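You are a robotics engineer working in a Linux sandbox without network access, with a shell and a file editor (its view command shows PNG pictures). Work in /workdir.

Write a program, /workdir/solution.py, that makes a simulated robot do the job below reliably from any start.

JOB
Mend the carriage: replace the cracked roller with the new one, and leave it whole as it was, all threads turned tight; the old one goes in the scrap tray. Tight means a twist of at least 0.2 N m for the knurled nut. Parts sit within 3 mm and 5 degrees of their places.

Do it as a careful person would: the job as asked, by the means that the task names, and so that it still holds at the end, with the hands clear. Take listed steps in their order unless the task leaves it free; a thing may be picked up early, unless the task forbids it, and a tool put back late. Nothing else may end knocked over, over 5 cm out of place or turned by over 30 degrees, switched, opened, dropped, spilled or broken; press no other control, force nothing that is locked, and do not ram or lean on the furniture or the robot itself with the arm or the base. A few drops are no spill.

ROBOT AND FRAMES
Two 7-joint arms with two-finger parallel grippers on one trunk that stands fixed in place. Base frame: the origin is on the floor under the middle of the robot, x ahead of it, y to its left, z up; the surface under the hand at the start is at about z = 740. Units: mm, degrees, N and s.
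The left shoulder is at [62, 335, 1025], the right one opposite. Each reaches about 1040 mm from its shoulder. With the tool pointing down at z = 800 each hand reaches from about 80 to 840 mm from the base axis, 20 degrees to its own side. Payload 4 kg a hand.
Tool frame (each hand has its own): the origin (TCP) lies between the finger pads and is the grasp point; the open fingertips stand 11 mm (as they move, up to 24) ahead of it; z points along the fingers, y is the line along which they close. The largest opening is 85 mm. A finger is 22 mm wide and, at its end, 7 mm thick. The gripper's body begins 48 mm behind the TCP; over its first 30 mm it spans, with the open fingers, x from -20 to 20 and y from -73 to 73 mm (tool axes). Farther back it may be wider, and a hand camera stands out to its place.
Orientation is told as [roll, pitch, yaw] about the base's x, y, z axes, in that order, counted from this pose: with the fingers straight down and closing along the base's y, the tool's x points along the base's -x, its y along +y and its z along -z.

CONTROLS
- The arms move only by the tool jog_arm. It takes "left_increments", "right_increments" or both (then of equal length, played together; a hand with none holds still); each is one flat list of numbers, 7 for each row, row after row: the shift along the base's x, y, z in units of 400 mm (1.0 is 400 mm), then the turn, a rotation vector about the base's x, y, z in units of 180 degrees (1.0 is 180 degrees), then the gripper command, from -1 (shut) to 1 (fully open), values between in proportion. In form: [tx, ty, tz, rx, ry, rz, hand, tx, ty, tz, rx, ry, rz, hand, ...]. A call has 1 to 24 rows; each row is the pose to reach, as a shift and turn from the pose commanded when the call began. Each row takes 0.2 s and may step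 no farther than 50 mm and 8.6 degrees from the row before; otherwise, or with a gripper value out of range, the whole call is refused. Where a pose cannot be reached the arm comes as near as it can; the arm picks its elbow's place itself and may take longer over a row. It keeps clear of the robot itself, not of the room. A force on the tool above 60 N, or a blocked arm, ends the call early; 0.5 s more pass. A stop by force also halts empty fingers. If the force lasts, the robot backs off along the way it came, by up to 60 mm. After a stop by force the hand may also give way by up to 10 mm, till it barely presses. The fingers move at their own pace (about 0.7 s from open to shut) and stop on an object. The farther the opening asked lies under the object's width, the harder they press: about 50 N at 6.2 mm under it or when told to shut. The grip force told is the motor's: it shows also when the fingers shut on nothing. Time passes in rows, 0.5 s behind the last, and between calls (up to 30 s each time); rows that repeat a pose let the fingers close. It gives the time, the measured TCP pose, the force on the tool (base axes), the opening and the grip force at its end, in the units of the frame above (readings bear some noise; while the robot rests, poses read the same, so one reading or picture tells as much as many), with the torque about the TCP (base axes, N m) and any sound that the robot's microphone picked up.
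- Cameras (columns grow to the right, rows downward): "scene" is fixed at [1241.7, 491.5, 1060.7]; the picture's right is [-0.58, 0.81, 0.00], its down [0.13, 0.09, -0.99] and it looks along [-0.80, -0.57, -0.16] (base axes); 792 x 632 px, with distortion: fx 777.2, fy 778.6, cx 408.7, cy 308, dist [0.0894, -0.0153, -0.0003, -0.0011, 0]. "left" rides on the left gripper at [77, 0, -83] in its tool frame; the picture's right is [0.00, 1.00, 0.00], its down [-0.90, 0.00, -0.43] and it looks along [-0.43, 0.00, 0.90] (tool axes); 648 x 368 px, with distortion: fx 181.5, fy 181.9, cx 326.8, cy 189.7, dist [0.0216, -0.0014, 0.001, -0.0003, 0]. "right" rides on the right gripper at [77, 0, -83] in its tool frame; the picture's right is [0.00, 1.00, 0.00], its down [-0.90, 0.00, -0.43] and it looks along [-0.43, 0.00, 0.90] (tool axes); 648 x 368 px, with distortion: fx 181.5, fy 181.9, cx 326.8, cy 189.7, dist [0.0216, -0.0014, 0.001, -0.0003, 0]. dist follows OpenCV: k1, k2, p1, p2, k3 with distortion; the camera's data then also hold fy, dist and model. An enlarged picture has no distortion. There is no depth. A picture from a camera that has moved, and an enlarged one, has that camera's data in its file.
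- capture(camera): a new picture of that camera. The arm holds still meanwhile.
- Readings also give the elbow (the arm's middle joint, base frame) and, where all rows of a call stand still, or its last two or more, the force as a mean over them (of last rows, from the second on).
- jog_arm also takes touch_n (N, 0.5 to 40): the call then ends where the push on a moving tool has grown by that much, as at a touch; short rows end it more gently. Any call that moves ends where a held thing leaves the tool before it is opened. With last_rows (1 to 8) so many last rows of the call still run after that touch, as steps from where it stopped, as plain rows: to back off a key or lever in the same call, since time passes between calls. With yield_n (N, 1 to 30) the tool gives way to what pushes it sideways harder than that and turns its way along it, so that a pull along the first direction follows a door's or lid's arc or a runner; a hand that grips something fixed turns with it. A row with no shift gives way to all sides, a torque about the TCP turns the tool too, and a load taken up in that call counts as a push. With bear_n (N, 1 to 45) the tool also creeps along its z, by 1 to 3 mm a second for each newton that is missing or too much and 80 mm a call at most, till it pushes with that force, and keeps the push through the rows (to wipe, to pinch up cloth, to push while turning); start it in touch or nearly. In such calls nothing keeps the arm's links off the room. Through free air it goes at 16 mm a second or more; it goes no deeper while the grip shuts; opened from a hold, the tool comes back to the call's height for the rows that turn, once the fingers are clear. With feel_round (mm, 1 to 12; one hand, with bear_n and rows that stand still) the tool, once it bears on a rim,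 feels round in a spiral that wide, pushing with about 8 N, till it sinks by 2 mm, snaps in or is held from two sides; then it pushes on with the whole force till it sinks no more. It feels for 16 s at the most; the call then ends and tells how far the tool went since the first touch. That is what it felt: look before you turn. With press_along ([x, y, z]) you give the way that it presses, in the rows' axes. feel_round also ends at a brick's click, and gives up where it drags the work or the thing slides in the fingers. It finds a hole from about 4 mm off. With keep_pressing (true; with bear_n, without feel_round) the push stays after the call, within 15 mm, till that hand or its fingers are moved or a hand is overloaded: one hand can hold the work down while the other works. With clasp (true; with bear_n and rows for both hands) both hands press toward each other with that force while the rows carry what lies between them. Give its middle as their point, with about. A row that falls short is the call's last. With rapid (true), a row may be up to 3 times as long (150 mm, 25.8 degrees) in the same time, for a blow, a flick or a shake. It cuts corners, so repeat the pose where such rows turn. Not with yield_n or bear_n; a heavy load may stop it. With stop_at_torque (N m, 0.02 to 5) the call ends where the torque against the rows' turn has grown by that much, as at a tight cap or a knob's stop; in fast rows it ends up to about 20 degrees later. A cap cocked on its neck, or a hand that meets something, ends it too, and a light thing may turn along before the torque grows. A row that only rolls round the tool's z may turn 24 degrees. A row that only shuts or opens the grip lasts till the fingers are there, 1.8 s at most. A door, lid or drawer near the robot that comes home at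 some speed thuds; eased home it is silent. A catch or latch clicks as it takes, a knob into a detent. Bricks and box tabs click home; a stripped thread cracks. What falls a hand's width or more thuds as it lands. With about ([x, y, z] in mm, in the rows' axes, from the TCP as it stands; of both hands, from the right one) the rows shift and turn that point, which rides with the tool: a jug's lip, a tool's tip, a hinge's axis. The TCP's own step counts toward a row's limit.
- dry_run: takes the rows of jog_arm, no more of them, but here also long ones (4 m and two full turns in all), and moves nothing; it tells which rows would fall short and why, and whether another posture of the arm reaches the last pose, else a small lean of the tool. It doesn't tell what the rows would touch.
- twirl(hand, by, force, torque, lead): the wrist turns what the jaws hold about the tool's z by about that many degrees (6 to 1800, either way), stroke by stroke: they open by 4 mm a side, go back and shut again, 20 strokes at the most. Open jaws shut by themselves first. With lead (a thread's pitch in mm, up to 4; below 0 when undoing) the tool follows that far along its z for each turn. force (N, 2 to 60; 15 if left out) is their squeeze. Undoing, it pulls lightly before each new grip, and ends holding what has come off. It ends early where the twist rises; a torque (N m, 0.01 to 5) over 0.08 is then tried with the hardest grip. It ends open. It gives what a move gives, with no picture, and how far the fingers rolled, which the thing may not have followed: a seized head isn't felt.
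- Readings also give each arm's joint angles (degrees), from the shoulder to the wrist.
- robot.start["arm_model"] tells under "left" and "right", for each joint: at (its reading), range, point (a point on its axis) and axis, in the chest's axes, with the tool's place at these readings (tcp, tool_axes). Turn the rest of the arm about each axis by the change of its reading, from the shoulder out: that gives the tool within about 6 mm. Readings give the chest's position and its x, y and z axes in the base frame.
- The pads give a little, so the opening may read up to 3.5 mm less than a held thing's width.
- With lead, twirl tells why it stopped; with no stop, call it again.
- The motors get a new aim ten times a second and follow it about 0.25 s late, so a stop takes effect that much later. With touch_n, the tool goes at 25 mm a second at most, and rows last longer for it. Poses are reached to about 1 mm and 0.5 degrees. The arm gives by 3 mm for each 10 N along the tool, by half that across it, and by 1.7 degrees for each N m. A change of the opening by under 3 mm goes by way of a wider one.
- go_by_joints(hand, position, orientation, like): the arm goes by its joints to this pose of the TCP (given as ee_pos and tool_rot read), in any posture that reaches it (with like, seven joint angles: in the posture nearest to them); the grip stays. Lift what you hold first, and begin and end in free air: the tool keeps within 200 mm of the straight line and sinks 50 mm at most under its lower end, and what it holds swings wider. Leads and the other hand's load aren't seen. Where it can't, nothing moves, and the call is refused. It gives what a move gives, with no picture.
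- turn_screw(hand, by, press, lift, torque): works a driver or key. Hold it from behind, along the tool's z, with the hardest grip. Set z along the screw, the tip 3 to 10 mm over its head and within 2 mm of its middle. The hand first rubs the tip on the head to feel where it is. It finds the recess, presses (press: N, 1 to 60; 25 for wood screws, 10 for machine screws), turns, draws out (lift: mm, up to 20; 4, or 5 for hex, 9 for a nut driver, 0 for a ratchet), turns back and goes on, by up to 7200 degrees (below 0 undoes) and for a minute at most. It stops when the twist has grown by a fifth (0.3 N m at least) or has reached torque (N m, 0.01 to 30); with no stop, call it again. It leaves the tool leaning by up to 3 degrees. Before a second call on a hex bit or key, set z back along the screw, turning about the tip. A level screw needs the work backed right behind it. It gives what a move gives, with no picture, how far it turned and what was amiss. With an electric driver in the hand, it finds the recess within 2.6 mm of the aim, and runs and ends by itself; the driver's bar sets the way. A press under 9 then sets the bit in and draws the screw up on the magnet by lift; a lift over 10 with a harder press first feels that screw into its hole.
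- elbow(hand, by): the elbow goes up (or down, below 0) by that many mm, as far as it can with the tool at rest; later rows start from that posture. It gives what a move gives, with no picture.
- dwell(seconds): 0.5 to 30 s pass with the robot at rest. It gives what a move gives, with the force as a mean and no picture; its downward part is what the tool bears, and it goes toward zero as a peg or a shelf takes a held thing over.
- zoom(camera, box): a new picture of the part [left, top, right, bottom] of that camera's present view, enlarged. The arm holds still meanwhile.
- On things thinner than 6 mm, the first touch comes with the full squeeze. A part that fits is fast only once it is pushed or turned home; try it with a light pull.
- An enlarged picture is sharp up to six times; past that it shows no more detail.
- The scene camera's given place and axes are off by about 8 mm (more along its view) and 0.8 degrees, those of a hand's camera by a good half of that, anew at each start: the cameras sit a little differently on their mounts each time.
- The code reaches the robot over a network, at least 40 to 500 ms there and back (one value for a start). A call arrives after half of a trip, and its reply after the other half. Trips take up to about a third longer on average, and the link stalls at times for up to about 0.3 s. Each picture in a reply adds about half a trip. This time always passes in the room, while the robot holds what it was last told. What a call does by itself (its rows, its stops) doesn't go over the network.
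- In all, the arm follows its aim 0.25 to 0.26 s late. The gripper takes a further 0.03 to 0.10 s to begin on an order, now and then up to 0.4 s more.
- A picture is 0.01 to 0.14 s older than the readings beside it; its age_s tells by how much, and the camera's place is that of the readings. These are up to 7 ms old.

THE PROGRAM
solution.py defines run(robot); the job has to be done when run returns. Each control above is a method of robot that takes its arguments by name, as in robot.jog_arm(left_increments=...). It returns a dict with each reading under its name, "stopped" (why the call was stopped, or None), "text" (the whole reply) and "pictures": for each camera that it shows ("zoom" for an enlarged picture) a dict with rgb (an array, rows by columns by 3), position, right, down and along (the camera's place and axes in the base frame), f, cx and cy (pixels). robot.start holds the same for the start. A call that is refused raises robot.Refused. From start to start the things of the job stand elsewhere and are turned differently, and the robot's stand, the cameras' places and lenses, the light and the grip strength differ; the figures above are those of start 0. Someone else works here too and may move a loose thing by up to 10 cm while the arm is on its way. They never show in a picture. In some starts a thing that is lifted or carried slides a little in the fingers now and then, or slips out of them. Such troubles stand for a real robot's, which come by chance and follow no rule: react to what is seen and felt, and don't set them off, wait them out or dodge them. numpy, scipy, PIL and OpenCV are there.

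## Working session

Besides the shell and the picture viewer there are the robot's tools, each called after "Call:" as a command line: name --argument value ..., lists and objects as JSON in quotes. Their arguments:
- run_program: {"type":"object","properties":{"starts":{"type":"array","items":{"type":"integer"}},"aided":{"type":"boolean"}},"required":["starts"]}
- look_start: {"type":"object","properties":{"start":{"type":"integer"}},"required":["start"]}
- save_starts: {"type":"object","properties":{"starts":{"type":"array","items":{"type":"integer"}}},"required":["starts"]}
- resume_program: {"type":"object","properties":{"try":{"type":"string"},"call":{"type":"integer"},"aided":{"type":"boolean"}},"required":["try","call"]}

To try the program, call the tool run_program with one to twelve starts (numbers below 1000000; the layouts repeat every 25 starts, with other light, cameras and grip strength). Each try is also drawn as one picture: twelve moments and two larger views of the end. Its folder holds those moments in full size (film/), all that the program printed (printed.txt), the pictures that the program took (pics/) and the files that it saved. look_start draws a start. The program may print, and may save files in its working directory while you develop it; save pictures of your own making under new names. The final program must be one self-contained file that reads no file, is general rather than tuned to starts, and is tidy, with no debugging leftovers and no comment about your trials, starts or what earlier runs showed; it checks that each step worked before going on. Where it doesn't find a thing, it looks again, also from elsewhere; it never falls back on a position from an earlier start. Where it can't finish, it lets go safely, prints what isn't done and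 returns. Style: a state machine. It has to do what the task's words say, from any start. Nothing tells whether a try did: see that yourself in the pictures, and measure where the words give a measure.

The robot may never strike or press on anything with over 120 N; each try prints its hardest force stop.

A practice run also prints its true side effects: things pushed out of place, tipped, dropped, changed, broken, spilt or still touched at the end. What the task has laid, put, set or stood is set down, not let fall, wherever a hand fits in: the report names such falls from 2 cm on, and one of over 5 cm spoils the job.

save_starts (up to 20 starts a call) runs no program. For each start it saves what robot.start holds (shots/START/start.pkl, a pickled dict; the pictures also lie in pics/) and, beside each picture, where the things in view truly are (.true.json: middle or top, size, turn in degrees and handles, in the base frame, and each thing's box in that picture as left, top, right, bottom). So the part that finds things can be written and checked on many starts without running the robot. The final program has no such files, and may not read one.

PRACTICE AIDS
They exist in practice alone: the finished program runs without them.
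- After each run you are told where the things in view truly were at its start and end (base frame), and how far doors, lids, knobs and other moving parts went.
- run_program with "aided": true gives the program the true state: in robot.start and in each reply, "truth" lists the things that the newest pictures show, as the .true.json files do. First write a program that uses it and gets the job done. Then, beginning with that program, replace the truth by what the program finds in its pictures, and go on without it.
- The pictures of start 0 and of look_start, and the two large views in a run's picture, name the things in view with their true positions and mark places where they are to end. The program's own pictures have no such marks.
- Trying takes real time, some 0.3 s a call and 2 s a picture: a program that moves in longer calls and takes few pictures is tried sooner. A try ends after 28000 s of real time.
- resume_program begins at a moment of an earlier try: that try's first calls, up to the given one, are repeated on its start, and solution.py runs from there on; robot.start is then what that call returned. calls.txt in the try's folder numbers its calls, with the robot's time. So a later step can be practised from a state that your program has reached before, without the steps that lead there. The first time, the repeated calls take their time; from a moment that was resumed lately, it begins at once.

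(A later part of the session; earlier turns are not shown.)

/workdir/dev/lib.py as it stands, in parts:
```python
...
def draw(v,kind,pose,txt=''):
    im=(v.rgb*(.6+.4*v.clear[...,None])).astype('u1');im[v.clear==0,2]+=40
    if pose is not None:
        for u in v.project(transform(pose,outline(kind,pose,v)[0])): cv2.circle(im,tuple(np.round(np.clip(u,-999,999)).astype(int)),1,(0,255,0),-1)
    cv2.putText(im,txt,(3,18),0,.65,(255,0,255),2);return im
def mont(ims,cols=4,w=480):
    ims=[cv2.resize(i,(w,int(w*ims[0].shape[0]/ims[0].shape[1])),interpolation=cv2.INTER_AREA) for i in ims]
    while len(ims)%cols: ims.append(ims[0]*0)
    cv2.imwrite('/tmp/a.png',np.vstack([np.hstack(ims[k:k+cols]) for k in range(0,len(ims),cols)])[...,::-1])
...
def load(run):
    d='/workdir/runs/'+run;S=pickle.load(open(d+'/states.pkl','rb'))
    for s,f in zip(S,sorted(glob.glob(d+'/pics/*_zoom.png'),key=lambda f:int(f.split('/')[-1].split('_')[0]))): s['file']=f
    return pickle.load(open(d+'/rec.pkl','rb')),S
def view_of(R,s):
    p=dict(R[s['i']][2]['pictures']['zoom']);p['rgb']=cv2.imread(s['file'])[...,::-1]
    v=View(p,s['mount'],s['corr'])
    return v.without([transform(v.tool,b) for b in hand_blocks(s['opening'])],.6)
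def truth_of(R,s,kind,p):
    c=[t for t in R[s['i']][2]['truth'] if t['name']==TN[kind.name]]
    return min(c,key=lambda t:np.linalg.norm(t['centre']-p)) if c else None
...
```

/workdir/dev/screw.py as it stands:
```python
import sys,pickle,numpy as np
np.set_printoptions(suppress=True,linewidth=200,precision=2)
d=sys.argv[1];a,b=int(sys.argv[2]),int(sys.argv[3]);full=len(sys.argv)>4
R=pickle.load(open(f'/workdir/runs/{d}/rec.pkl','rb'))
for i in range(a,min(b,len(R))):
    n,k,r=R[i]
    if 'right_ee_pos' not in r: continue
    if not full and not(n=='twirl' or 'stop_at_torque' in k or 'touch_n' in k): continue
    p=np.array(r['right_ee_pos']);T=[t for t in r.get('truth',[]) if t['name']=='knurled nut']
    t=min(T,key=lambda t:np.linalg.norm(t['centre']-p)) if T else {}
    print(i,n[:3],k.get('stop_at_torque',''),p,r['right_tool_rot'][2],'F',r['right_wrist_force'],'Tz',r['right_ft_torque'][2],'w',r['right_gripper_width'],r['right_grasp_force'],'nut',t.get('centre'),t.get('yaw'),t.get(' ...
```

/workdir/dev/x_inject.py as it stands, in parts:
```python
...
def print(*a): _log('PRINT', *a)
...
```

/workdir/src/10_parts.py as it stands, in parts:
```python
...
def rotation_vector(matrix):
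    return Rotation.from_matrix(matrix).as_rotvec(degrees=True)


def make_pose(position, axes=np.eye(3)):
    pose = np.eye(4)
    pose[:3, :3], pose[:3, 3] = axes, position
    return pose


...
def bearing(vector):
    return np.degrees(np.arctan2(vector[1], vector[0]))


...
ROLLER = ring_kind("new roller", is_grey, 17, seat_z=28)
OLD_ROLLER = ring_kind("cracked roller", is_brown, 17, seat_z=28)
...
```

```bash
cd /workdir && python3 - <<'EOF'
exec(open('/workdir/dev/lib.py').read())
np.set_printoptions(precision=0)
L=[(int(f.split('/')[1]),pickle.load(open(f,'rb'))) for f in glob.glob('shots/*/start.pkl')]+[(n,pickle.load(open(f'runs/017_start{n}/rec.pkl','rb'))[0][2]) for n in range(50,62)]
for n,s in sorted(L,key=lambda e:(e[0]%25,e[0])):
    print(n,*[np.array(s[k]).astype(int) for k in ('right_ee_pos','right_joint angles','left_ee_pos','left_joint angles')])
print(s['arm_model']['right']['range'])
R,S=load('017_start59')
C=[s for s in S if s['by']=='take']
ims=[]
for s in C[4:7]+[c for c in C if c['n']>C[20]['n']][8:14]:
    v=view_of(R,s);ims.append(draw(v,ROLLER,make_pose((906,62,740)),str(v.tool[:3,3])))
mont(ims,3,520)
EOF
```

```text
0 [ 465 -280 1097] [-37  25 -69  80  24  89 149] [ 453   73 1064] [ 21  23 -18  74   7  82 140]
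50 [ 458 -291 1076] [-41  27 -73  85  26  86 148] [ 444  118 1052] [  4  22 -35  82  12  79 139]
75 [ 393 -237 1126] [-44  18 -81  85  18  91 144] [ 447  103 1117] [ 14  20 -24  70   8  91 142]
100 [ 479 -256 1041] [-33  33 -72  86  31  83 140] [ 438  139 1124] [  7  17 -28  73   8  91 145]
125 [ 492 -330 1071] [-40  30 -68  80  28  87 154] [ 446  109 1130] [ 13  20 -25  68   8  93 143]
150 [ 462 -285 1069] [-39  27 -71  85  25  85 148] [ 369   69 1134] [ 36  12  -4  75   1  91 139]
1 [ 447 -308 1072] [-43  22 -67  88  20  83 155] [ 431  159 1139] [  6  14 -24  73   6  92 149]
51 [ 450 -304 1080] [-45  26 -76  86  26  87 149] [ 435  147 1116] [  7  16 -26  76   7  89 147]
76 [ 452 -301 1046] [-42  25 -69  91  24  80 150] [ 432  156 1106] [  6  15 -25  79   6  87 148]
101 [ 379 -259 1135] [-54  21 -93  86  21  94 142] [ 429  164 1059] [  0  16 -32  87   8  78 147]
126 [ 374 -266 1138] [-56  22 -97  87  22  95 140] [ 369   70 1131] [ 42  12   3  77   0  90 141]
151 [ 407 -212 1126] [-35  22 -80  82  22  93 137] [ 444  116 1067] [ 12  19 -23  80   7  81 143]
2 [ 429 -165 1109] [ -4  16 -39  79  10  87 146] [ 424  175 1059] [ -6  16 -39  89  10  78 146]
52 [ 427 -169 1108] [ -9  17 -46  80  12  87 144] [ 509  189 1037] [ -9  28 -43  78  19  80 145]
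77 [ 410 -206 1107] [-32  20 -73  85  19  88 139] [ 495  223 1054] [-15  25 -45  80  18  81 149]
102 [ 409 -208 1079] [-33  21 -72  90  20  83 139] [ 491  231 1057] [ -2  20 -21  81   7  79 160]
127 [ 412 -204 1132] [-27  16 -64  80  15  91 144] [ 428  167 1056] [-11  19 -48  88  14  79 141]
152 [ 484 -246 1070] [-26  27 -60  80  23  85 147] [ 500  211 1040] [-20  32 -61  80  28  83 140]
3 [ 419 -187 1125] [-14  14 -47  79  10  90 147] [ 430  162 1104] [ -7  17 -45  80  12  87 143]
53 [ 416 -195 1130] [-16  14 -48  79  10  90 148] [ 447  106 1054] [  6  23 -35  80  13  80 138]
78 [ 418 -191 1123] [-16  14 -49  80  11  89 147] [ 430  162 1069] [  2  15 -29  86   7  80 148]
103 [ 412 -203 1112] [-31  20 -72  83  19  89 139] [ 440  133 1050] [ -2  22 -44  84  15  79 138]
128 [ 487 -240 1045] [-24  28 -58  83  24  81 146] [ 431  158 1105] [ -7  18 -45  79  13  87 142]
153 [ 392 -239 1116] [-46  25 -92  87  25  92 135] [ 447  104 1126] [ 17  20 -20  68   6  92 144]
4 [ 472 -268 1057] [-37  33 -77  85  32  87 140] [ 450   92 1043] [ 11  23 -29  80  11  79 138]
54 [ 491 -345 1038] [  40   26   66   88  -24   81 -153] [ 454   71 1078] [ 23  23 -15  72   5  85 142]
79 [ 494 -401 1080] [  33   26   68   80  -24   89 -146] [ 447  104 1081] [ 13  20 -24  76   8  84 142]
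104 [ 468 -275 1053] [-38  32 -77  86  31  86 141] [ 452   83 1044] [ 16  23 -23  79   9  79 139]
129 [ 448 -306 1047] [-38  20 -58  91  17  77 158] [ 541   48 1066] [ 21  36 -19  52  11  92 143]
5 [ 504 -202 1035] [-12  28 -45  80  20  80 146] [ 417  193 1128] [  3  10 -21  80   3  89 155]
55 [ 422 -182 1133] [ -8  14 -41  77   9  91 148] [ 439  136 1111] [  4  18 -32  75   9  89 143]
80 [ 424 -177 1079] [-15  18 -52  86  14  82 142] [ 425  175 1130] [ -8  15 -43  77  10  91 146]
105 [ 496 -220 1042] [-16  26 -47  81  19  80 148] [ 430  159 1139] [ -2  16 -37  73  10  93 145]
130 [ 416 -193 1094] [-22  17 -57  85  14  85 144] [ 423  178 1097] [ -2  13 -32  83   7  84 149]
6 [ 488 -393 1061] [  28   22   54   84  -18   82 -153] [ 451   89 1129] [ 19  21 -19  65   6  93 142]
56 [ 431 -330 1075] [120 -34  82  93  34  91 142] [ 366   83 1142] [ 35  11  -4  76   0  92 140]
81 [ 422 -342 1126] [116 -31  79  86  31  98 146] [ 371   60 1139] [ 38  13  -3  73   0  92 138]
106 [ 394 -235 1134] [-44  22 -87  84  22  94 139] [ 453   78 1084] [ 18  23 -22  72   8  86 140]
131 [ 470 -271 1035] [-37  32 -73  88  31  82 141] [ 452   84 1083] [ 18  22 -20  73   7  85 141]
7 [ 453 -299 1085] [-45  33 -86  84  33  92 141] [ 452   84 1077] [ 19  22 -19  74   7  84 141]
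57 [ 457 -293 1074] [-43  33 -83  85  32  89 141] [ 364   94 1141] [ 27  10 -12  77   2  92 140]
82 [ 379 -260 1119] [122 -30  72  92  28  96 131] [ 452   84 1076] [ 18  22 -20  74   7  84 141]
107 [ 361 -284 1143] [112 -27  67  91  25  99 136] [ 454   67 1075] [ 21  24 -19  72   7  85 139]
132 [ 415 -350 1140] [114 -30  78  84  30 100 148] [ 453   75 1116] [ 24  22 -14  66   5  92 142]
8 [ 414 -198 1111] [-25  17 -61  83  15  88 144] [ 444  119 1073] [  8  20 -28  79   9  82 142]
58 [ 411 -204 1094] [-31  21 -72  87  20  86 139] [ 432  156 1103] [  5  15 -26  79   6  86 148]
83 [ 449 -305 1110] [-38  18 -58  81  15  88 161] [ 445  114 1061] [  5  22 -35  80  12  81 139]
108 [ 419 -188 1069] [-25  22 -67  88  20  82 137] [ 504  201 1046] [ -6  25 -35  78  14  80 151]
133 [ 413 -202 1108] [-27  17 -63  84  15  87 143] [ 442  125 1073] [  0  21 -40  80  13  83 139]
9 [ 402 -221 1093] [-37  19 -75  89  18  85 142] [ 451   88 1077] [ 18  22 -21  74   7  84 141]
59 [ 471 -270 1078] [-33  26 -65  82  23  86 149] [ 436  143 1069] [ -3  20 -41  83  13  82 141]
84 [ 405 -216 1098] [-38  26 -86  87  26  90 132] [ 449   96 1061] [ 14  22 -25  78   9  81 141]
109 [ 450 -304 1060] [-40  21 -62  89  19  80 156] [ 443  120 1104] [ 12  18 -23  74   7  88 144]
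134 [ 407 -212 1138] [-23  12 -53  80  10  91 150] [ 446  111 1086] [ 12  20 -24  76   8  85 143]
10 [ 507 -413 1085] [  26   26   61   76  -23   89 -147] [ 369   73 1143] [ 45  11   7  75  -1  93 142]
60 [ 385 -251 1113] [-51  21 -90  89  21  90 140] [ 446  112 1035] [  6  22 -34  84  13  77 138]
85 [ 481 -401 1076] [  28   21   56   83  -17   84 -152] [ 362   99 1143] [ 27   9 -11  78   1  92 141]
110 [ 434 -326 1116] [-48  18 -68  83  17  89 161] [ 450   93 1056] [ 15  22 -23  78   8  80 141]
135 [ 391 -242 1133] [-46  23 -90  85  23  94 138] [ 456   55 1144] [ 26  24 -14  57   6  98 140]
11 [ 466 -278 1084] [-36  26 -67  82  24  87 149] [ 449   98 1091] [ 16  20 -21  74   7  86 142]
61 [ 411 -205 1144] [-27  16 -65  78  15  94 144] [ 452   81 1091] [ 18  22 -22  71   8  87 140]
86 [ 410 -206 1117] [-27  16 -62  83  14  89 145] [ 444  116 1099] [ 10  19 -27  74   8  87 143]
111 [ 473 -266 1088] [-36  33 -80  80  33  92 139] [ 368   76 1141] [ 42  11   3  75   0  92 141]
136 [ 450 -303 1097] [-37  18 -57  83  15  86 160] [ 516  170 1041] [ -8  31 -48  74  23  83 141]
[[-175.0, 175.0], [-126.0, 126.0], [-175.0, 175.0], [2.0, 145.0], [-175.0, 175.0], [-117.0, 117.0], [-175.0, 175.0]]
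```

View /tmp/a.png

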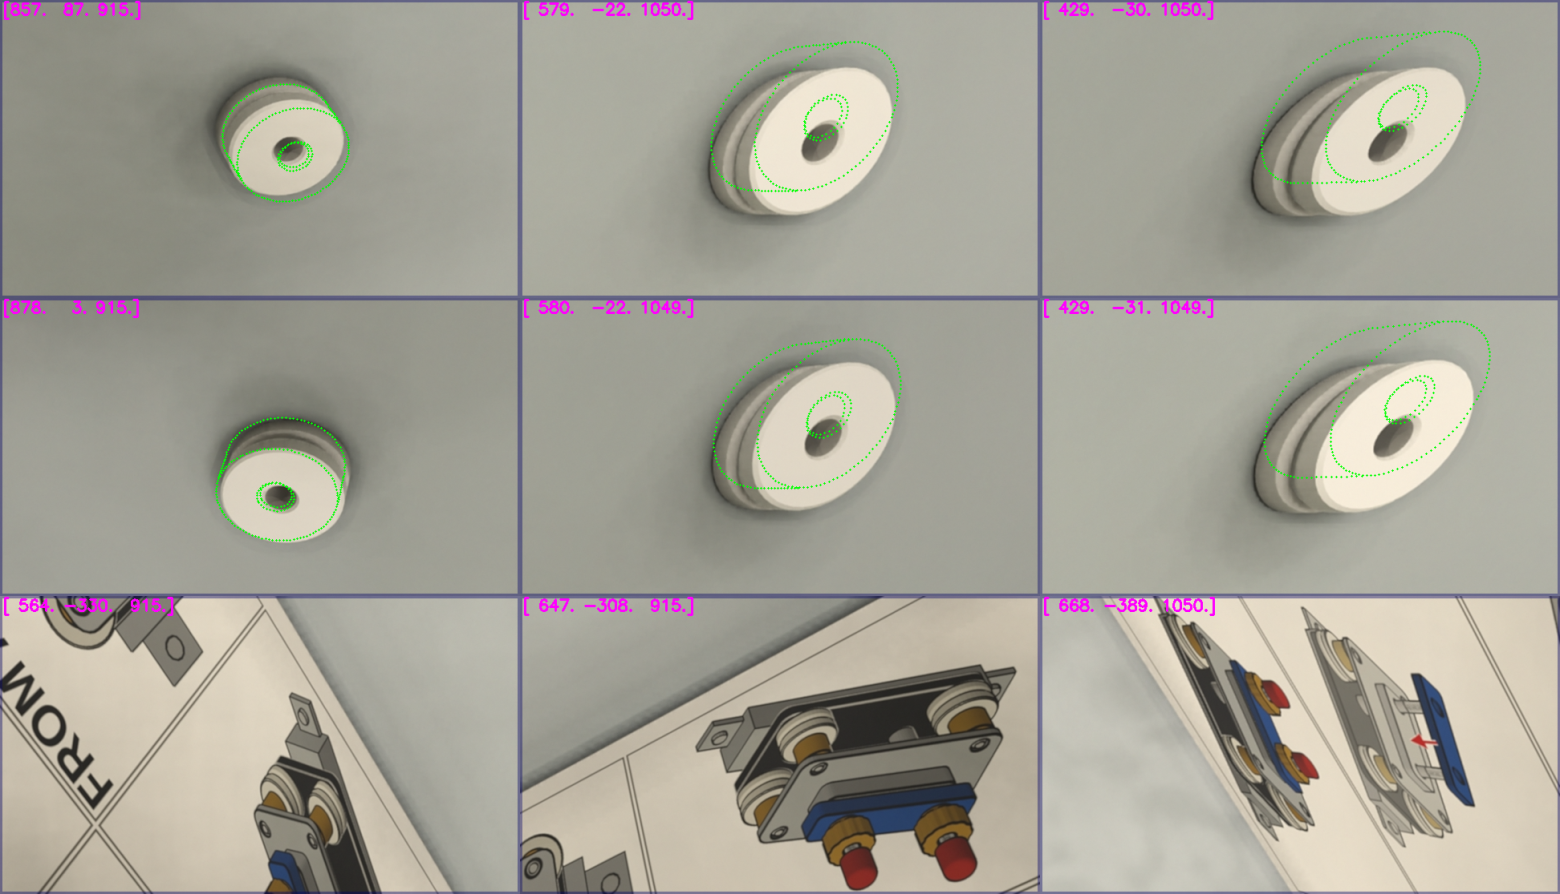

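```bash
cd /workdir && python3 - <<'EOF'
exec(open('/workdir/dev/lib.py').read())
for run in [f'013_start{n}' for n in range(12)]+[f'017_start{n}' for n in range(50,62) if n!=56]:
    R,S=load(run);s=S[-1]
    caps=np.array([t['centre'] for t in R[0][2]['truth'] if t['name']=='thread cap'])
    print(run,'yaw %.2f'%bearing(s['carriage'][:3,0]),'err',s['carriage'][:3,3]-caps.mean(0)+[0,0,112],'corr',s['corr'][:3,3],rotation_vector(s['corr'][:3,:3]))
EOF
for n in 50 57 52; do echo; python3 dev/screw.py 017_start$n 300 700 | grep -E " 0\.(15|2.) " | cut -c1-210; done
```

```text
013_start0 yaw 0.09 err [0.07 0.12 0.  ] corr [-0.76  3.09  4.16] [-0.33  0.33 -0.39]
013_start1 yaw -0.10 err [-0.61  0.23  0.  ] corr [ 4.23  0.7  -4.78] [-0.2   0.14 -0.09]
013_start2 yaw -0.02 err [ 0.06 -0.18 -0.01] corr [-1.62 -2.47 -5.47] [-0.12  0.35 -0.21]
013_start3 yaw 0.07 err [-0.18  0.65 -0.  ] corr [-1.    2.08 -0.04] [-0.41 -0.01 -0.75]
013_start4 yaw -0.06 err [-0.15  0.17 -0.  ] corr [-0.5  -4.36 -0.91] [-0.26 -0.08 -0.23]
013_start5 yaw 0.22 err [0.21 0.01 0.  ] corr [ 4.15  0.3  -6.73] [-0.12 -0.19 -0.08]
013_start6 yaw -0.38 err [0.39 0.19 0.  ] corr [ 0.9  -2.56  1.52] [-0.35 -0.29  0.24]
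013_start7 yaw -0.55 err [ 0.24 -0.05 -0.  ] corr [ -1.47   1.08 -11.76] [-0.32 -0.14  0.42]
013_start8 yaw -0.62 err [-0.22  0.35 -0.01] corr [-1.72  0.82  0.12] [-0.32 -0.55  0.11]
013_start9 yaw -0.24 err [ 0.03 -0.07 -0.  ] corr [ 0.07 -6.01 -0.79] [-0.29 -0.13  0.85]
013_start10 yaw -0.26 err [ 0.1   0.12 -0.01] corr [-1.37  2.47  0.24] [-0.02 -0.75 -0.12]
013_start11 yaw 0.17 err [0.42 0.58 0.  ] corr [ 0.78 -2.01 -9.86] [-0.04  0.39 -0.43]
017_start50 yaw 0.17 err [-0.13 -0.15 -0.01] corr [-2.55 -6.    6.06] [ 0.09 -0.02 -0.05]
017_start51 yaw -0.04 err [ 0.37  0.03 -0.01] corr [ 2.71 -1.54  3.87] [0.39 0.19 0.32]
017_start52 yaw 0.10 err [-0.14 -0.39 -0.  ] corr [-1.21 -1.93  2.02] [-0.4   0.51 -0.14]
017_start53 yaw -0.49 err [-0.26  0.65 -0.01] corr [-2.52  4.31  5.35] [ 0.23 -0.22  0.44]
017_start54 yaw 0.41 err [-0.31 -0.21  0.  ] corr [  0.87   2.49 -10.36] [ 0.22 -0.3  -0.15]
017_start55 yaw -0.27 err [-0.31  0.19  0.01] corr [ 3.43  3.98 -1.88] [-0.29 -0.22 -0.11]
017_start57 yaw -0.50 err [-0.39  0.19 -0.01] corr [3.08 0.69 6.37] [-0.03  0.03 -0.02]
017_start58 yaw -0.30 err [ 0.22 -0.21 -0.01] corr [ 0.06 -1.4   0.16] [-0.04 -0.45 -0.26]
017_start59 yaw -0.97 err [-0.61  0.37  0.  ] corr [-5.32  0.55  3.65] [-0.11 -0.29  1.09]
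017_start60 yaw 0.35 err [ 0.23  0.19 -0.  ] corr [-0.71  2.04 -2.41] [-0.21  0.09 -0.1 ]
017_start61 yaw -0.11 err [-0.48  0.23 -0.01] corr [-1.65 -3.11 -6.83] [-0.34 -0.07  0.3 ]

343 jog  [523.1 -32.  784. ] -89.7 F [1.4, 0.2, -0.3] Tz 0.03 w 32.4 0.1 nut [519.0, 32.0, 748.0] -88.0 0  
389 jog  [520.2 142.3 780.9] -179.3 F [0.4, 0.7, 0.2] Tz 0.0 w 22.0 44.0 nut [587.0, 90.0, 748.0] 61.0 0  
404 jog  [518.6  30.7 786.4] -150.1 F [0.3, 0.2, -0.8] Tz 0.03 w 38.4 0.0 nut [519.0, 32.0, 748.0] -88.0 0  
420 jog 0.15 [ 646.9 -106.9  855.9] 59.6 F [2.8, 1.0, 2.1] Tz 0.03 w 26.0 43.9 nut [647.0, -107.0, 837.0] -23.0 0  
425 jog 0.15 [ 647.1 -106.5  854.9] 59.8 F [1.8, 2.0, 2.2] Tz 0.02 w 25.9 43.8 nut [647.0, -107.0, 836.0] 36.0 0  
430 jog 0.15 [ 646.9 -106.9  853.8] 60.0 F [-0.1, 0.9, 0.2] Tz 0.01 w 26.3 43.7 nut [647.0, -107.0, 835.0] 96.0 0  
435 jog 0.15 [ 647.  -107.   852.7] 60.0 F [-0.3, 1.3, 2.9] Tz 0.04 w 26.0 43.7 nut [647.0, -107.0, 834.0] 156.0 0  
440 jog 0.15 [ 646.8 -107.2  851.7] 59.9 F [-0.8, 0.3, 0.7] Tz 0.02 w 25.9 43.7 nut [647.0, -107.0, 833.0] -144.0 0  
445 jog 0.15 [ 646.5 -107.6  850.1] 59.9 F [-0.1, -0.1, -0.1] Tz 0.0 w 26.1 43.4 nut [647.0, -107.0, 831.0] -84.0 0  
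450 jog 0.15 [ 646.8 -106.7  849.9] 59.7 F [3.3, 1.6, 1.4] Tz -0.01 w 26.0 43.4 nut [647.0, -107.0, 830.0] -24.0 0  
455 jog 0.15 [ 647.4 -107.5  849. ] -66.1 F [-0.4, -1.5, 1.1] Tz -0.2 w 25.8 44.1 nut [647.0, -107.0, 830.0] -96.0 0 stopped in row 7 (right hand): the torque grew by the amount 
460 jog 0.26 [ 646.7 -105.9  849.9] -67.1 F [0.2, 1.0, -0.1] Tz -0.12 w 25.6 43.5 nut [647.0, -107.0, 830.0] -99.0 0 stopped in row 3 (right hand): the torque grew by the amount 
484 jog 0.15 [ 593.  -106.9  856.1] 60.2 F [-0.8, 0.4, 1.8] Tz -0.03 w 26.2 43.7 nut [593.0, -107.0, 837.0] 126.0 0  
489 jog 0.15 [ 593.  -106.8  854.5] 60.3 F [-0.2, -1.2, -0.1] Tz -0.02 w 26.1 43.9 nut [593.0, -107.0, 836.0] -174.0 0  
494 jog 0.15 [ 593.  -106.7  853.3] 60.2 F [-0.1, -1.4, 1.0] Tz -0.02 w 26.1 43.0 nut [593.0, -107.0, 835.0] -115.0 0  
499 jog 0.15 [ 592.5 -107.7  852.8] 60.1 F [-1.3, -2.2, 3.1] Tz 0.02 w 26.1 44.1 nut [593.0, -107.0, 834.0] -56.0 0  
504 jog 0.15 [ 593.1 -107.   851.8] 60.2 F [0.1, 0.1, 2.5] Tz 0.0 w 25.9 43.6 nut [593.0, -107.0, 833.0] 4.0 0  
509 jog 0.15 [ 593.1 -106.6  850.5] 60.3 F [-0.2, 0.8, 0.1] Tz -0.01 w 25.5 43.9 nut [593.0, -107.0, 831.0] 64.0 0  
514 jog 0.15 [ 593.3 -106.5  849.9] 60.4 F [-0.1, -0.5, 2.8] Tz -0.04 w 25.4 44.1 nut [593.0, -107.0, 830.0] 124.0 0  
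519 jog 0.15 [ 593.2 -107.2  849.7] -66.7 F [0.3, 0.5, 0.6] Tz -0.11 w 25.7 43.9 nut [593.0, -107.0, 830.0] 57.0 0 stopped in row 7 (right hand): the torque grew by the amount 
524 jog 0.26 [ 593.2 -107.3  849.7] -71.4 F [-1.6, -0.6, 1.3] Tz -0.15 w 25.4 43.7 nut [593.0, -107.0, 830.0] 52.0 0 stopped in row 3 (right hand): the torque grew by the amount 
532 jog  [533.7  78.9 787.2] -79.8 F [-0.3, 0.2, 0.3] Tz 0.01 w 28.4 0.1 nut [593.0, -107.0, 830.0] 48.0 0  
537 jog  [534.7  78.3 782.5] -79.8 F [0.2, 0.2, 0.8] Tz -0.01 w 16.0 44.7 nut [593.0, -107.0, 830.0] 48.0 0  

367 jog  [ 668.4 -129.1  832.6] 69.3 F [-0.7, 1.1, 0.2] Tz -0.01 w 34.0 47.1 nut [621.0, -29.0, 748.0] 40.0 0  
379 jog  [678.3 -58.5 781.7] 100.0 F [0.5, -0.2, 0.2] Tz 0.01 w 20.3 48.9 nut [621.0, -29.0, 748.0] 40.0 0  
393 jog  [ 460.7 -241.9  790.1] 179.4 F [-1.1, 0.2, -1.1] Tz 0.02 w 38.3 0.1 nut [464.0, -54.0, 748.0] 58.0 0  
415 jog  [608.6  23.3 765.5] 178.9 F [0.0, 0.2, -0.2] Tz -0.03 w 34.2 0.0 nut [621.0, -29.0, 748.0] 40.0 0  
451 jog 0.15 [ 646.9 -156.8  856.2] 59.8 F [-0.8, 1.6, 1.8] Tz -0.01 w 25.9 47.4 nut [647.0, -157.0, 837.0] 95.0 0  
456 jog 0.15 [ 647.4 -156.2  855.1] 59.8 F [-0.7, -0.9, 2.9] Tz 0.0 w 26.2 47.2 nut [647.0, -157.0, 836.0] 155.0 0  
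461 jog 0.15 [ 647.4 -156.1  853.4] 59.8 F [-1.5, 0.5, -0.4] Tz 0.03 w 25.9 47.9 nut [647.0, -157.0, 835.0] -145.0 0  
466 jog 0.15 [ 647.5 -156.4  852.4] 59.8 F [-0.2, 1.6, -0.3] Tz -0.01 w 26.0 48.0 nut [647.0, -157.0, 834.0] -85.0 0  
471 jog 0.15 [ 647.2 -156.5  851.6] 59.7 F [-4.9, 0.3, 1.8] Tz -0.02 w 25.9 47.1 nut [647.0, -157.0, 833.0] -26.0 0  
476 jog 0.15 [ 647.4 -156.   851. ] 59.7 F [-0.6, 2.0, 0.8] Tz -0.03 w 25.7 46.9 nut [647.0, -157.0, 831.0] 34.0 0  
481 jog 0.15 [ 647.2 -156.3  850. ] 59.9 F [-2.6, 0.8, 2.6] Tz 0.02 w 25.7 47.2 nut [647.0, -157.0, 830.0] 94.0 0  
486 jog 0.15 [ 647.3 -157.1  849.7] -66.6 F [0.1, 0.7, 0.8] Tz -0.18 w 25.6 47.7 nut [647.0, -157.0, 830.0] 24.0 0 stopped in row 7 (right hand): the torque grew by the amount 
491 jog 0.26 [ 647.3 -157.   850.1] -68.9 F [1.4, -0.4, 0.2] Tz -0.11 w 25.2 47.5 nut [647.0, -157.0, 830.0] 22.0 0 stopped in row 3 (right hand): the torque grew by the amount 
519 jog 0.15 [ 592.9 -157.   855.8] 60.1 F [-0.1, -1.7, 2.4] Tz 0.05 w 25.4 48.4 nut [593.0, -157.0, 837.0] 154.0 0  
524 jog 0.15 [ 592.9 -157.1  854.4] 60.0 F [0.9, -3.0, 0.0] Tz -0.03 w 25.7 47.1 nut [593.0, -157.0, 836.0] -146.0 0  
529 jog 0.15 [ 593.1 -157.   854. ] 60.0 F [-0.8, -0.3, 2.5] Tz -0.01 w 25.5 47.4 nut [593.0, -157.0, 835.0] -86.0 0  
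534 jog 0.15 [ 593.  -157.   852.3] 60.0 F [1.4, -2.3, 0.7] Tz 0.05 w 25.6 47.6 nut [593.0, -157.0, 834.0] -26.0 0  
539 jog 0.15 [ 592.9 -156.8  851.1] 60.1 F [0.0, -1.2, -0.4] Tz 0.01 w 25.3 46.9 nut [593.0, -157.0, 833.0] 33.0 0  
544 jog 0.15 [ 593.5 -156.3  850. ] 59.7 F [-0.1, 0.3, 0.5] Tz -0.02 w 25.8 48.2 nut [593.0, -157.0, 831.0] 93.0 0  
549 jog 0.15 [ 593.1 -156.9  849.7] 60.0 F [0.3, 0.9, 2.9] Tz 0.05 w 25.5 47.4 nut [593.0, -157.0, 830.0] 154.0 0  
554 jog 0.15 [ 593.3 -157.3  848.9] -67.7 F [0.0, 0.5, 0.7] Tz -0.1 w 25.5 46.6 nut [593.0, -157.0, 830.0] 82.0 0 stopped in row 7 (right hand): the torque grew by the amount 
559 jog 0.26 [ 592.4 -155.2  850.3] -70.9 F [0.5, 0.8, -1.0] Tz -0.11 w 25.4 47.2 nut [593.0, -157.0, 830.0] 77.0 0 stopped in row 3 (right hand): the torque grew by the amount 
576 jog  [ 646.3 -157.3  884. ] -79.7 F [0.3, 0.2, -0.6] Tz -0.01 w 16.0 48.6 nut [647.0, -157.0, 830.0] 17.0 0  
589 jog  [535.8  71.8 766.3] -79.4 F [0.7, 0.2, 0.3] Tz 0.0 w 28.8 0.0 nut [593.0, -157.0, 830.0] 75.0 0  

354 jog  [612.4  59.9 789.8] -179.8 F [0.8, 0.2, 0.4] Tz -0.02 w 37.6 0.1 nut [456.0, 131.0, 748.0] 60.0 0  
372 jog  [363.8 125.6 779.5] -179.4 F [-0.4, -0.2, 0.2] Tz 0.01 w 34.6 0.0 nut [456.0, 131.0, 748.0] 60.0 0  
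399 jog  [646.8 -57.  856.1] 178.1 F [-0.7, 0.3, 0.2] Tz 0.02 w 25.6 26.9 nut [647.0, -57.0, 838.0] 58.0 0 stopped in row 11 (right hand): the force on the tool change 
405 jog 0.15 [647.1 -56.8 856.5] 60.1 F [-0.1, -0.5, 2.6] Tz -0.07 w 25.6 27.6 nut [647.0, -57.0, 837.0] 118.0 0  
410 jog 0.15 [646.8 -57.3 854.7] 60.1 F [-0.7, 0.5, 0.5] Tz -0.03 w 25.6 27.7 nut [647.0, -57.0, 836.0] 179.0 0  
415 jog 0.15 [647.  -56.8 854. ] 59.8 F [0.9, 0.1, 3.4] Tz -0.01 w 25.3 27.3 nut [647.0, -57.0, 835.0] -122.0 0  
420 jog 0.15 [646.5 -57.5 853.2] 59.7 F [-0.6, -0.3, 2.4] Tz 0.01 w 25.4 28.4 nut [647.0, -57.0, 834.0] -62.0 0  
425 jog 0.15 [646.8 -56.9 851.9] 60.1 F [-0.3, 0.4, 1.2] Tz -0.05 w 25.9 28.1 nut [647.0, -57.0, 833.0] -1.0 0  
430 jog 0.15 [647.  -56.7 850.3] 59.9 F [0.8, 2.6, 0.2] Tz 0.05 w 25.7 27.9 nut [647.0, -57.0, 831.0] 59.0 0  
435 jog 0.15 [647.  -56.9 849.8] 59.9 F [-0.5, 1.1, 0.1] Tz -0.01 w 25.7 29.1 nut [647.0, -57.0, 830.0] 119.0 0  
440 jog 0.15 [647.3 -57.4 850.3] -68.3 F [0.3, 1.2, -0.5] Tz -0.12 w 25.6 27.2 nut [647.0, -57.0, 830.0] 55.0 0 stopped in row 7 (right hand): the torque grew by the amount 
445 jog 0.26 [647.2 -57.1 849.4] -104.5 F [0.3, 0.9, 0.1] Tz -0.11 w 25.7 28.2 nut [647.0, -57.0, 830.0] 47.0 0 stopped in row 16 (right hand): the torque grew by the amoun 
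469 jog 0.15 [592.8 -57.4 855.2] 59.9 F [0.0, 0.3, 0.5] Tz 0.0 w 25.8 27.9 nut [593.0, -57.0, 837.0] 91.0 0  
474 jog 0.15 [592.6 -57.7 854.5] 60.0 F [0.1, -0.1, 0.6] Tz -0.02 w 25.2 27.4 nut [593.0, -57.0, 836.0] 151.0 0  
479 jog 0.15 [592.7 -57.5 853.3] 60.2 F [-0.2, -0.6, 0.8] Tz 0.0 w 25.6 29.2 nut [593.0, -57.0, 835.0] -150.0 0  
484 jog 0.15 [592.8 -57.3 852.9] 60.1 F [0.7, -0.2, 1.9] Tz 0.0 w 25.4 28.7 nut [593.0, -57.0, 834.0] -89.0 0  
489 jog 0.15 [592.6 -57.4 852. ] 60.0 F [1.5, 1.3, 1.7] Tz 0.02 w 25.3 28.1 nut [593.0, -57.0, 833.0] -29.0 0  
494 jog 0.15 [592.8 -57.4 850.5] 60.2 F [-0.4, 0.4, -0.9] Tz -0.02 w 25.4 29.0 nut [593.0, -57.0, 831.0] 30.0 0  
499 jog 0.15 [592.8 -57.4 849.5] 59.9 F [0.2, 0.1, 0.3] Tz -0.06 w 25.4 27.8 nut [593.0, -57.0, 830.0] 91.0 0  
504 jog 0.15 [593.2 -57.8 849.4] -69.7 F [0.1, -0.9, -0.4] Tz -0.1 w 25.6 28.2 nut [593.0, -57.0, 830.0] 21.0 0 stopped in row 7 (right hand): the torque grew by the amount 
509 jog 0.26 [592.8 -56.2 849.5] -77.4 F [-0.1, 0.7, -0.2] Tz -0.02 w 26.0 28.2 nut [593.0, -57.0, 830.0] 17.0 0 stopped in row 4 (right hand): the torque grew by the amount 
517 jog  [516.8 122.9 786.6] -89.9 F [-0.8, 0.7, 0.2] Tz -0.03 w 27.9 0.1 nut [593.0, -57.0, 830.0] 16.0 0  
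```

```bash
cd /workdir && python3 - <<'EOF'
exec(open('/workdir/dev/lib.py').read())
for run in [f'013_start{n}' for n in range(12)]+[f'017_start{n}' for n in range(50,62) if n!=56]:
    R,S=load(run)
    J=np.array([r['right_joint angles'] for _,_,r in R[8:] if 'right_joint angles' in r]);E=np.array([r['right_elbow'] for _,_,r in R[8:] if 'right_joint angles' in r])
    print(run,J.min(0).astype(int),J.max(0).astype(int),'elbow y',E[:,1].min(),'short',sum('out of reach' in r['text'] for n,_,r in R if n=='jog_arm'))
EOF
grep -h "out of reach" runs/017_start{50,51,52,53,54,55,57,58,59,60,61}/log.txt | cut -c1-260 | head -20; grep -h " elbow " runs/017_start{51,57}/log.txt | cut -c1-330
```

```text
013_start0 [ -16    5  -79   24  -58   24 -167] [ 72  77  71 123  68 105 142] elbow y -428.9 short 0
013_start1 [ -23    5  -90   21  -55   38 -164] [ 48  81  65 103  74 106 142] elbow y -496.4 short 0
013_start2 [ -15    5  -68   25  -58   -4 -151] [ 68  75  69 131  63 102 147] elbow y -433.0 short 0
013_start3 [ -19    6  -80   22  -57  -45 -155] [ 68  74  68 129  59 106 144] elbow y -445.3 short 0
013_start4 [ -28    5  -77   24  -58  -56 -155] [ 63  75  71 133  62 107 146] elbow y -490.8 short 0
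013_start5 [ -43    6  -96   24  -57   38 -163] [ 61  77  70 128  68 104 148] elbow y -445.2 short 0
013_start6 [ -22    5  -79   21  -58   37 -154] [ 48  73  70 122  62 107 156] elbow y -424.6 short 0
013_start7 [ -26   -8  -81   25  -58  -48 -163] [ 64  76  72 139  65 108 158] elbow y -443.5 short 0
013_start8 [ -27    1  -91   23  -58   16 -163] [ 59  79  70 131  68 108 145] elbow y -440.2 short 0
013_start9 [ -22    5  -77   23  -56  -41 -149] [ 65  82  66 138  66 107 168] elbow y -491.2 short 0
013_start10 [ -26    5  -92   16  -57   33 -172] [ 53  81  70 127 109 108 160] elbow y -497.6 short 0
013_start11 [ -20    6  -87   24  -57   24 -175] [ 72  90  71 145 162 110 138] elbow y -413.7 short 2
017_start50 [   1    5  -44   27  -41    8 -145] [ 75  72  63 122  38  97 150] elbow y -330.6 short 0
017_start51 [ -19    6  -60   23  -28  -23 -166] [ 63  75  44 139  55  97 149] elbow y -389.5 short 0
017_start52 [   0    5  -43   24  -33   -4 -148] [ 74  73  53 130  44  97 143] elbow y -333.8 short 0
017_start53 [  -2    5  -59   24  -28   42 -151] [ 78  73  47 105  53  97 148] elbow y -353.9 short 0
017_start54 [  -7    8  -47   22  -30   31 -131] [ 59  73  43 113  39  96 143] elbow y -361.4 short 0
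017_start55 [   7   12  -44   25  -29   34 -148] [ 67  71  39 109  38  88 141] elbow y -291.5 short 0
017_start57 [  -3  -10  -50   11  -59   13 -152] [ 77  80  77 135  34 102 159] elbow y -394.3 short 0
017_start58 [   6  -10  -44   24  -65  -47 -171] [ 90  74  75 131  36  99 150] elbow y -396.8 short 0
017_start59 [ -10    5  -32   16  -86   37 -137] [ 86  75 107 103  27 109 166] elbow y -384.3 short 0
017_start60 [  -2    7  -49   30  -36   31 -136] [ 62  69  48 113  41  96 145] elbow y -344.1 short 0
017_start61 [  -3    6  -59   18  -30   24 -152] [ 70  77  35 105  57  99 143] elbow y -359.4 short 0
  #5 elbow {'hand': 'right', 'by': 200} t 11.2 [ 429.9  -30.3 1049.5] [  0.1  -0.1 -89.9] F [-0.3 -0.5  0.6] w 85.4 0.1  ['right hand out of reach, approached as far as the arm can: row 1']
  #5 elbow {'hand': 'right', 'by': 200} t 10.5 [ 430.5  -30.  1051.4] [  0.   -0.1 -89.9] F [ 0.3 -0.5  0.7] w 85.0 0.1  ['right hand out of reach, approached as far as the arm can: row 1']
  #269 elbow {'hand': 'right', 'by': 200} t 604.1 [ 395.7 -135.7  915. ] [ 11.3   9.5 -90.1] F [ 0.3 -0.1  0.3] w 84.8 0.0  ['right hand out of reach, approached as far as the arm can: row 1']
  #370 elbow {'hand': 'right', 'by': 200} t 787.1 [ 429.6  -29.9 1049.4] [  0.2  -0.1 -90. ] F [-0.6 -0.4 -0.6] w 85.5 0.0  ['right hand out of reach, approached as far as the arm can: row 1']
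  #5 elbow {'hand': 'right', 'by': 200} t 10.4 [ 429.9  -30.  1050.4] [ -0.2   0.  -90. ] F [ 0.2  0.2 -0.2] w 85.4 0.0  ['right hand out of reach, approached as far as the arm can: row 1']
  #5 elbow {'hand': 'right', 'by': 200} t 11.2 [ 429.1  -29.8 1050.3] [  0.    0.1 -90.1] F [-0.4 -0.2 -0.1] w 85.2 0.0  ['right hand out of reach, approached as far as the arm can: row 1']
  #6 elbow {'hand': 'right', 'by': 200} t 19.8 [ 430.1  -30.6 1050. ] [ -0.3   0.2 -90. ] F [ 0.2  1.1 -0.4] w 85.2 0.0  ['right hand out of reach, approached as far as the arm can: row 1']
  #5 elbow {'hand': 'right', 'by': 200} t 12.0 [ 430.   -30.1 1049.8] [  0.   -0.1 -89.9] F [ 0.7  0.  -0.4] w 85.4 0.1  ['right hand out of reach, approached as far as the arm can: row 1']
  #13 elbow {'hand': 'right', 'by': 200} t 21.8 [ 617.2 -152.8  989.6] [ -0.2   0.1 -99.7] F [-0.1  0.4  0.2] w 85.4 0.0  ['right hand out of reach, approached as far as the arm can: row 1']
  #29 elbow {'hand': 'right', 'by': 200} t 53.5 [ 274.6 -224.7 1049.8] [ 0.  -0.4 60.1] F [ 0.4 -0.3  0.3] w 85.4 0.1  ['right hand out of reach, approached as far as the arm can: row 1']
  #31 elbow {'hand': 'right', 'by': 200} t 55.9 [ 301.1 -216.  1049.1] [ 0.1  0.1 89.9] F [-0.1 -0.2  0.3] w 85.4 0.0  ['right hand out of reach, approached as far as the arm can: row 1']
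  #42 elbow {'hand': 'right', 'by': 200} t 73.0 [ 251.7 -142.4 1050.2] [  0.   -0.2 -30.1] F [ 0.1 -0.1 -0.1] w 85.4 0.1  ['right hand out of reach, approached as far as the arm can: row 1']
  #5 elbow {'hand': 'right', 'by': 200} t 11.0 [ 429.4  -30.1 1049.9] [ -0.2   0.  -90. ] F [-0.3 -0.8  0. ] w 85.2 0.1  ['right hand out of reach, approached as far as the arm can: row 1']
  #27 elbow {'hand': 'right', 'by': 200} t 49.3 [ 244.9 -156.6 1049.7] [ 0.   0.1 60.2] F [-0.1 -0.4  0.5] w 85.2 0.1  ['right hand out of reach, approached as far as the arm can: row 1']
  #29 elbow {'hand': 'right', 'by': 200} t 51.5 [ 272.7 -148.3 1050.4] [ 0.1  0.  90. ] F [ 0.1 -0.3  0. ] w 85.2 0.0  ['right hand out of reach, approached as far as the arm can: row 1']
  #5 elbow {'hand': 'right', 'by': 200} t 10.2 [ 429.9  -29.6 1048.6] [  0.    0.  -89.9] F [ 0.2 -0.4  0.1] w 85.1 0.1  ['right hand out of reach, approached as far as the arm can: row 1']
  #49 elbow {'hand': 'right', 'by': 200} t 91.3 [ 429.6  -29.7 1048.7] [  0.    0.1 -89.9] F [-0.6 -0.5  0.3] w 85.1 0.1  ['right hand out of reach, approached as far as the arm can: row 1']
  #65 elbow {'hand': 'right', 'by': 200} t 124.8 [1026.1 -315.9 1049.7] [-54.2 -25.9  73.6] F [0.4 0.4 0.5] w 85.1 0.1  ['right hand out of reach, approached as far as the arm can: row 1']
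  #73 elbow {'hand': 'right', 'by': 200} t 147.3 [ 578.4  -20.9 1050.7] [ -0.2   0.  -89.9] F [ 0.6  0.9 -0.7] w 85.1 0.1  ['right hand out of reach, approached as far as the arm can: row 1']
  #75 elbow {'hand': 'right', 'by': 200} t 150.4 [ 508.8 -229.8 1048.4] [ -0.1   0.  -50. ] F [ 0.  -0.3 -0.4] w 85.1 0.0  ['right hand out of reach, approached as far as the arm can: row 1']
  #5 elbow {'hand': 'right', 'by': 200} t 10.5 [ 430.5  -30.  1051.4] [  0.   -0.1 -89.9] F [ 0.3 -0.5  0.7] w 85.0 0.1  ['right hand out of reach, approached as far as the arm can: row 1']
  #269 elbow {'hand': 'right', 'by': 200} t 604.1 [ 395.7 -135.7  915. ] [ 11.3   9.5 -90.1] F [ 0.3 -0.1  0.3] w 84.8 0.0  ['right hand out of reach, approached as far as the arm can: row 1']
  #370 elbow {'hand': 'right', 'by': 200} t 787.1 [ 429.6  -29.9 1049.4] [  0.2  -0.1 -90. ] F [-0.6 -0.4 -0.6] w 85.5 0.0  ['right hand out of reach, approached as far as the arm can: row 1']
  #5 elbow {'hand': 'right', 'by': 200} t 12.0 [ 430.   -30.1 1049.8] [  0.   -0.1 -89.9] F [ 0.7  0.  -0.4] w 85.4 0.1  ['right hand out of reach, approached as far as the arm can: row 1']
  #13 elbow {'hand': 'right', 'by': 200} t 21.8 [ 617.2 -152.8  989.6] [ -0.2   0.1 -99.7] F [-0.1  0.4  0.2] w 85.4 0.0  ['right hand out of reach, approached as far as the arm can: row 1']
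  #29 elbow {'hand': 'right', 'by': 200} t 53.5 [ 274.6 -224.7 1049.8] [ 0.  -0.4 60.1] F [ 0.4 -0.3  0.3] w 85.4 0.1  ['right hand out of reach, approached as far as the arm can: row 1']
  #31 elbow {'hand': 'right', 'by': 200} t 55.9 [ 301.1 -216.  1049.1] [ 0.1  0.1 89.9] F [-0.1 -0.2  0.3] w 85.4 0.0  ['right hand out of reach, approached as far as the arm can: row 1']
  #42 elbow {'hand': 'right', 'by': 200} t 73.0 [ 251.7 -142.4 1050.2] [  0.   -0.2 -30.1] F [ 0.1 -0.1 -0.1] w 85.4 0.1  ['right hand out of reach, approached as far as the arm can: row 1']
```

```bash
cd /workdir && cat dev/show.sh; sh dev/show.sh 017_start50 "PRINT scrap" 8 1 14 | cut -c1-250; echo ------; sh dev/show.sh 017_start57 "PRINT grasp" 12 1 14 | cut -c1-250
```

```text
# show.sh run pattern nlines [occurrence]
f=/workdir/runs/$1/log.txt
n=$(grep -n -- "$2" $f | sed -n "${4:-1}p" | cut -d: -f1); b=${5:-0}
sed -n "$((n-b)),+$3p" $f | grep -v "dry_run every row" | sed "s/stopped in row/st/; s/(right hand): the force on the tool changed by as much as was asked.*li/TOUCH/; s/(right hand): the torque.*/TORQUE/; s/{'camera': 'right', 'box'//; s/jog_a //; s/'press_along': \[0, 0, -1\], //; s/  */ /g; s/\[ /[/g" | cut -c1-${W:-200}
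STATE choose cracked roller HAND TRAY
STATE scrap cracked roller HAND TRAY
 #241 t 540.1 [581.1 3.5 810.8] [0.5 2.2 -151.3] F [-0.1 0.3 0.1] w 33.5 43.6 HELD [1.3 -0.2 -0.4] tilt 2 
 #242 t 544.1 [432.7 36.4 850.4] [-0.1 -0.2 -175.3] F [0.3 -0.1 -0.2] w 33.5 43.5 HELD [1.3 0.5 0.2] tilt 0 
 #243 zoom 34
 FIT scrap tray [431.8 36.5 755. ] yaw 94.5 lean 0.0 moved [0.7 0. 0. ] q 0.85 col 0.96 err [-0.2 -0.5 11. ] -86.0 None
 #245 t 547.7 [433. 36.4 810.5] [-0.1 -0.2 -175.3] F [0.4 0.1 0.2] w 33.5 43.1 HELD [1.1 -0.6 0.3] tilt 0 
------
STATE check_seat thread cap POST SEAT
 #583 t 1181.3 [646.1 -157. 902.3] [0.1 -0.1 -79.7] F [0. -0.1 0.2] w 28.8 0.0 
 #584 zoom 92
 FIT thread cap [646.6 -156.7 852.4] yaw -0.5 lean 0.0 moved [-0. 0.3 -2.1] q 1.00 col 0.99 err [-0.4 0.3 0.4] -180.0 0
STATE choose thread cap SEAT SEAT
STATE grasp thread cap TABLE SEAT
 #586 t 1186.0 [535.6 73.7 812. ] [0. -0.1 -79.5] F [0.1 0.2 0.2] w 28.8 0.1 
 #587 zoom 93
 FIT thread cap [536. 71.4 748. ] yaw -0.5 lean 0.0 moved [0.3 -1.2 0. ] q 1.00 col 0.98 err [0. -0.6 -0. ] -180.0 0
 #588 {'touch_n': 10} t 1188.6 [535.9 72.2 786.7] [0. -0.1 -79.4] F [-0.2 0.5 -0.9] w 28.8 0.1 
 #589 {'touch_n': 6} t 1190.2 [535.8 71.8 766.3] [0. -0.1 -79.4] F [0.7 0.2 0.3] w 28.8 0.0 
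 #590 t 1191.2 [535.9 71.9 766.6] [0. -0.1 -80. ] F [-0.5 0.7 -0.9] w 9.4 0.1 
```

```bash
cd /workdir && sh dev/show.sh 017_start50 "PRINT scrap" 8 1 6; grep -A40 "PRINT scrap" runs/017_start50/log.txt | grep ANY | cut -c1-200; echo ------; sh dev/show.sh 017_start57 "PRINT grasp" 6 1 3; grep -A60 "PRINT grasp" runs/017_start57/log.txt | grep ANY | cut -c1-200; python3 - <<'EOF'
exec(open('/workdir/dev/lib.py').read())
R,S=load('017_start57')
for i in range(586,598): print(i,R[i][0],[(t['centre'],t['tilt']) for t in R[i][2].get('truth',[]) if t['name']=='thread cap'])
R,S=load('017_start50')
s=S[35];v=view_of(R,s);t=truth_of(R,s,OLD_ROLLER,np.zeros(3));print(t)
mont([draw(v,OLD_ROLLER,None),draw(v,OLD_ROLLER,s['parts'][-2][2])],2,500)
EOF
```

```text
 #245 t 547.7 [433. 36.4 810.5] [-0.1 -0.2 -175.3] F [0.4 0.1 0.2] w 33.5 43.1 HELD [1.1 -0.6 0.3] tilt 0 
 #246 {'touch_n': 4} t 551.6 [433. 37.1 770.2] [-0.1 -0.2 -175.3] F [0.5 0. 0.1] w 33.5 43.7 HELD [1. 0.1 -0. ] tilt 0 ["st 16 TOUCH"]
 #247 t 552.6 [432.9 37.1 770.2] [-0.1 -0.2 -175.8] F [0.5 -0.1 1. ] w 46.3 0.0 
 #248 t 554.8 [433.1 36.5 815.1] [-0.1 -0.2 -175.8] F [-0.8 -0.7 -0.8] w 46.3 0.1 
 #249 zoom 35
 FIT cracked roller [432.6 36.7 751. ] yaw -45.5 lean 0.0 moved [0.8 0.2 0. ] q 0.82 col 0.47 err [-0.4 -0.3 -0. ] 135.0 0
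PRINT scrap: the cracked roller is not where it was
STATE recover cracked roller UNKNOWN TRAY
 #250 t 556.6 [433.1 36.5 815. ] [-0.1 -0.2 -175.8] F [0.5 -0.4 -0.1] w 46.3 0.0 
    ANY4 cover [632.6   7.2 749.5] yaw 0.3 lean 0.3 moved [ 0.6 -0.8  1.5] q 0.93 col 1.00 err [-0.4 -0.8  1.5] -180.0 0
------
 #589 {'touch_n': 6} t 1190.2 [535.8 71.8 766.3] [0. -0.1 -79.4] F [0.7 0.2 0.3] w 28.8 0.0 
 #590 t 1191.2 [535.9 71.9 766.6] [0. -0.1 -80. ] F [-0.5 0.7 -0.9] w 9.4 0.1 
 #591 t 1192.5 [535.9 71.9 766.5] [0. -0.1 -80. ] F [0.2 -0.3 0.2] w 9.4 0.0 
PRINT grasp: the fingers did not close on the thread cap
STATE recover thread cap UNKNOWN SEAT
 #592 t 1193.7 [535.9 71.9 766.5] [0. -0.1 -80. ] F [0.1 0.7 0. ] w 9.4 0.0 
 #593 t 1194.7 [535.9 71.9 766.5] [0. -0.1 -80. ] F [0. -0.4 -0.3] w 28.4 0.1 
    ANY4 thread cap [557.8  19.8 748. ] yaw 0.0 lean 1.6 moved [ 1.8 -0.2  0. ] q 0.82 col 0.92 err [-1.2  0.8 -0. ] 180.0 0
586 jog_arm [([647.0, -157.0, 852.0], 0), ([536.0, 72.0, 748.0], 0)]
587 zoom [([647.0, -157.0, 852.0], 0), ([536.0, 72.0, 748.0], 0)]
588 jog_arm [([647.0, -157.0, 852.0], 0), ([559.0, 19.0, 748.0], 0)]
589 jog_arm [([647.0, -157.0, 852.0], 0), ([559.0, 19.0, 748.0], 0)]
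590 jog_arm [([647.0, -157.0, 852.0], 0), ([559.0, 19.0, 748.0], 0)]
591 jog_arm [([647.0, -157.0, 852.0], 0), ([559.0, 19.0, 748.0], 0)]
592 jog_arm [([647.0, -157.0, 852.0], 0), ([559.0, 19.0, 748.0], 0)]
593 jog_arm [([647.0, -157.0, 852.0], 0), ([559.0, 19.0, 748.0], 0)]
594 jog_arm [([647.0, -157.0, 852.0], 0), ([559.0, 19.0, 748.0], 0)]
595 jog_arm [([647.0, -157.0, 852.0], 0), ([559.0, 19.0, 748.0], 0)]
596 jog_arm [([647.0, -157.0, 852.0], 0), ([559.0, 19.0, 748.0], 0)]
597 zoom [([647.0, -157.0, 852.0], 0), ([559.0, 19.0, 748.0], 0)]
{'name': 'cracked roller', 'centre': [433.0, 37.0, 751.0], 'size': [34.0, 34.0, 14.0], 'yaw': 135.0, 'tilt': 0, 'foot_top_z': [744.0, 758.0]}
```

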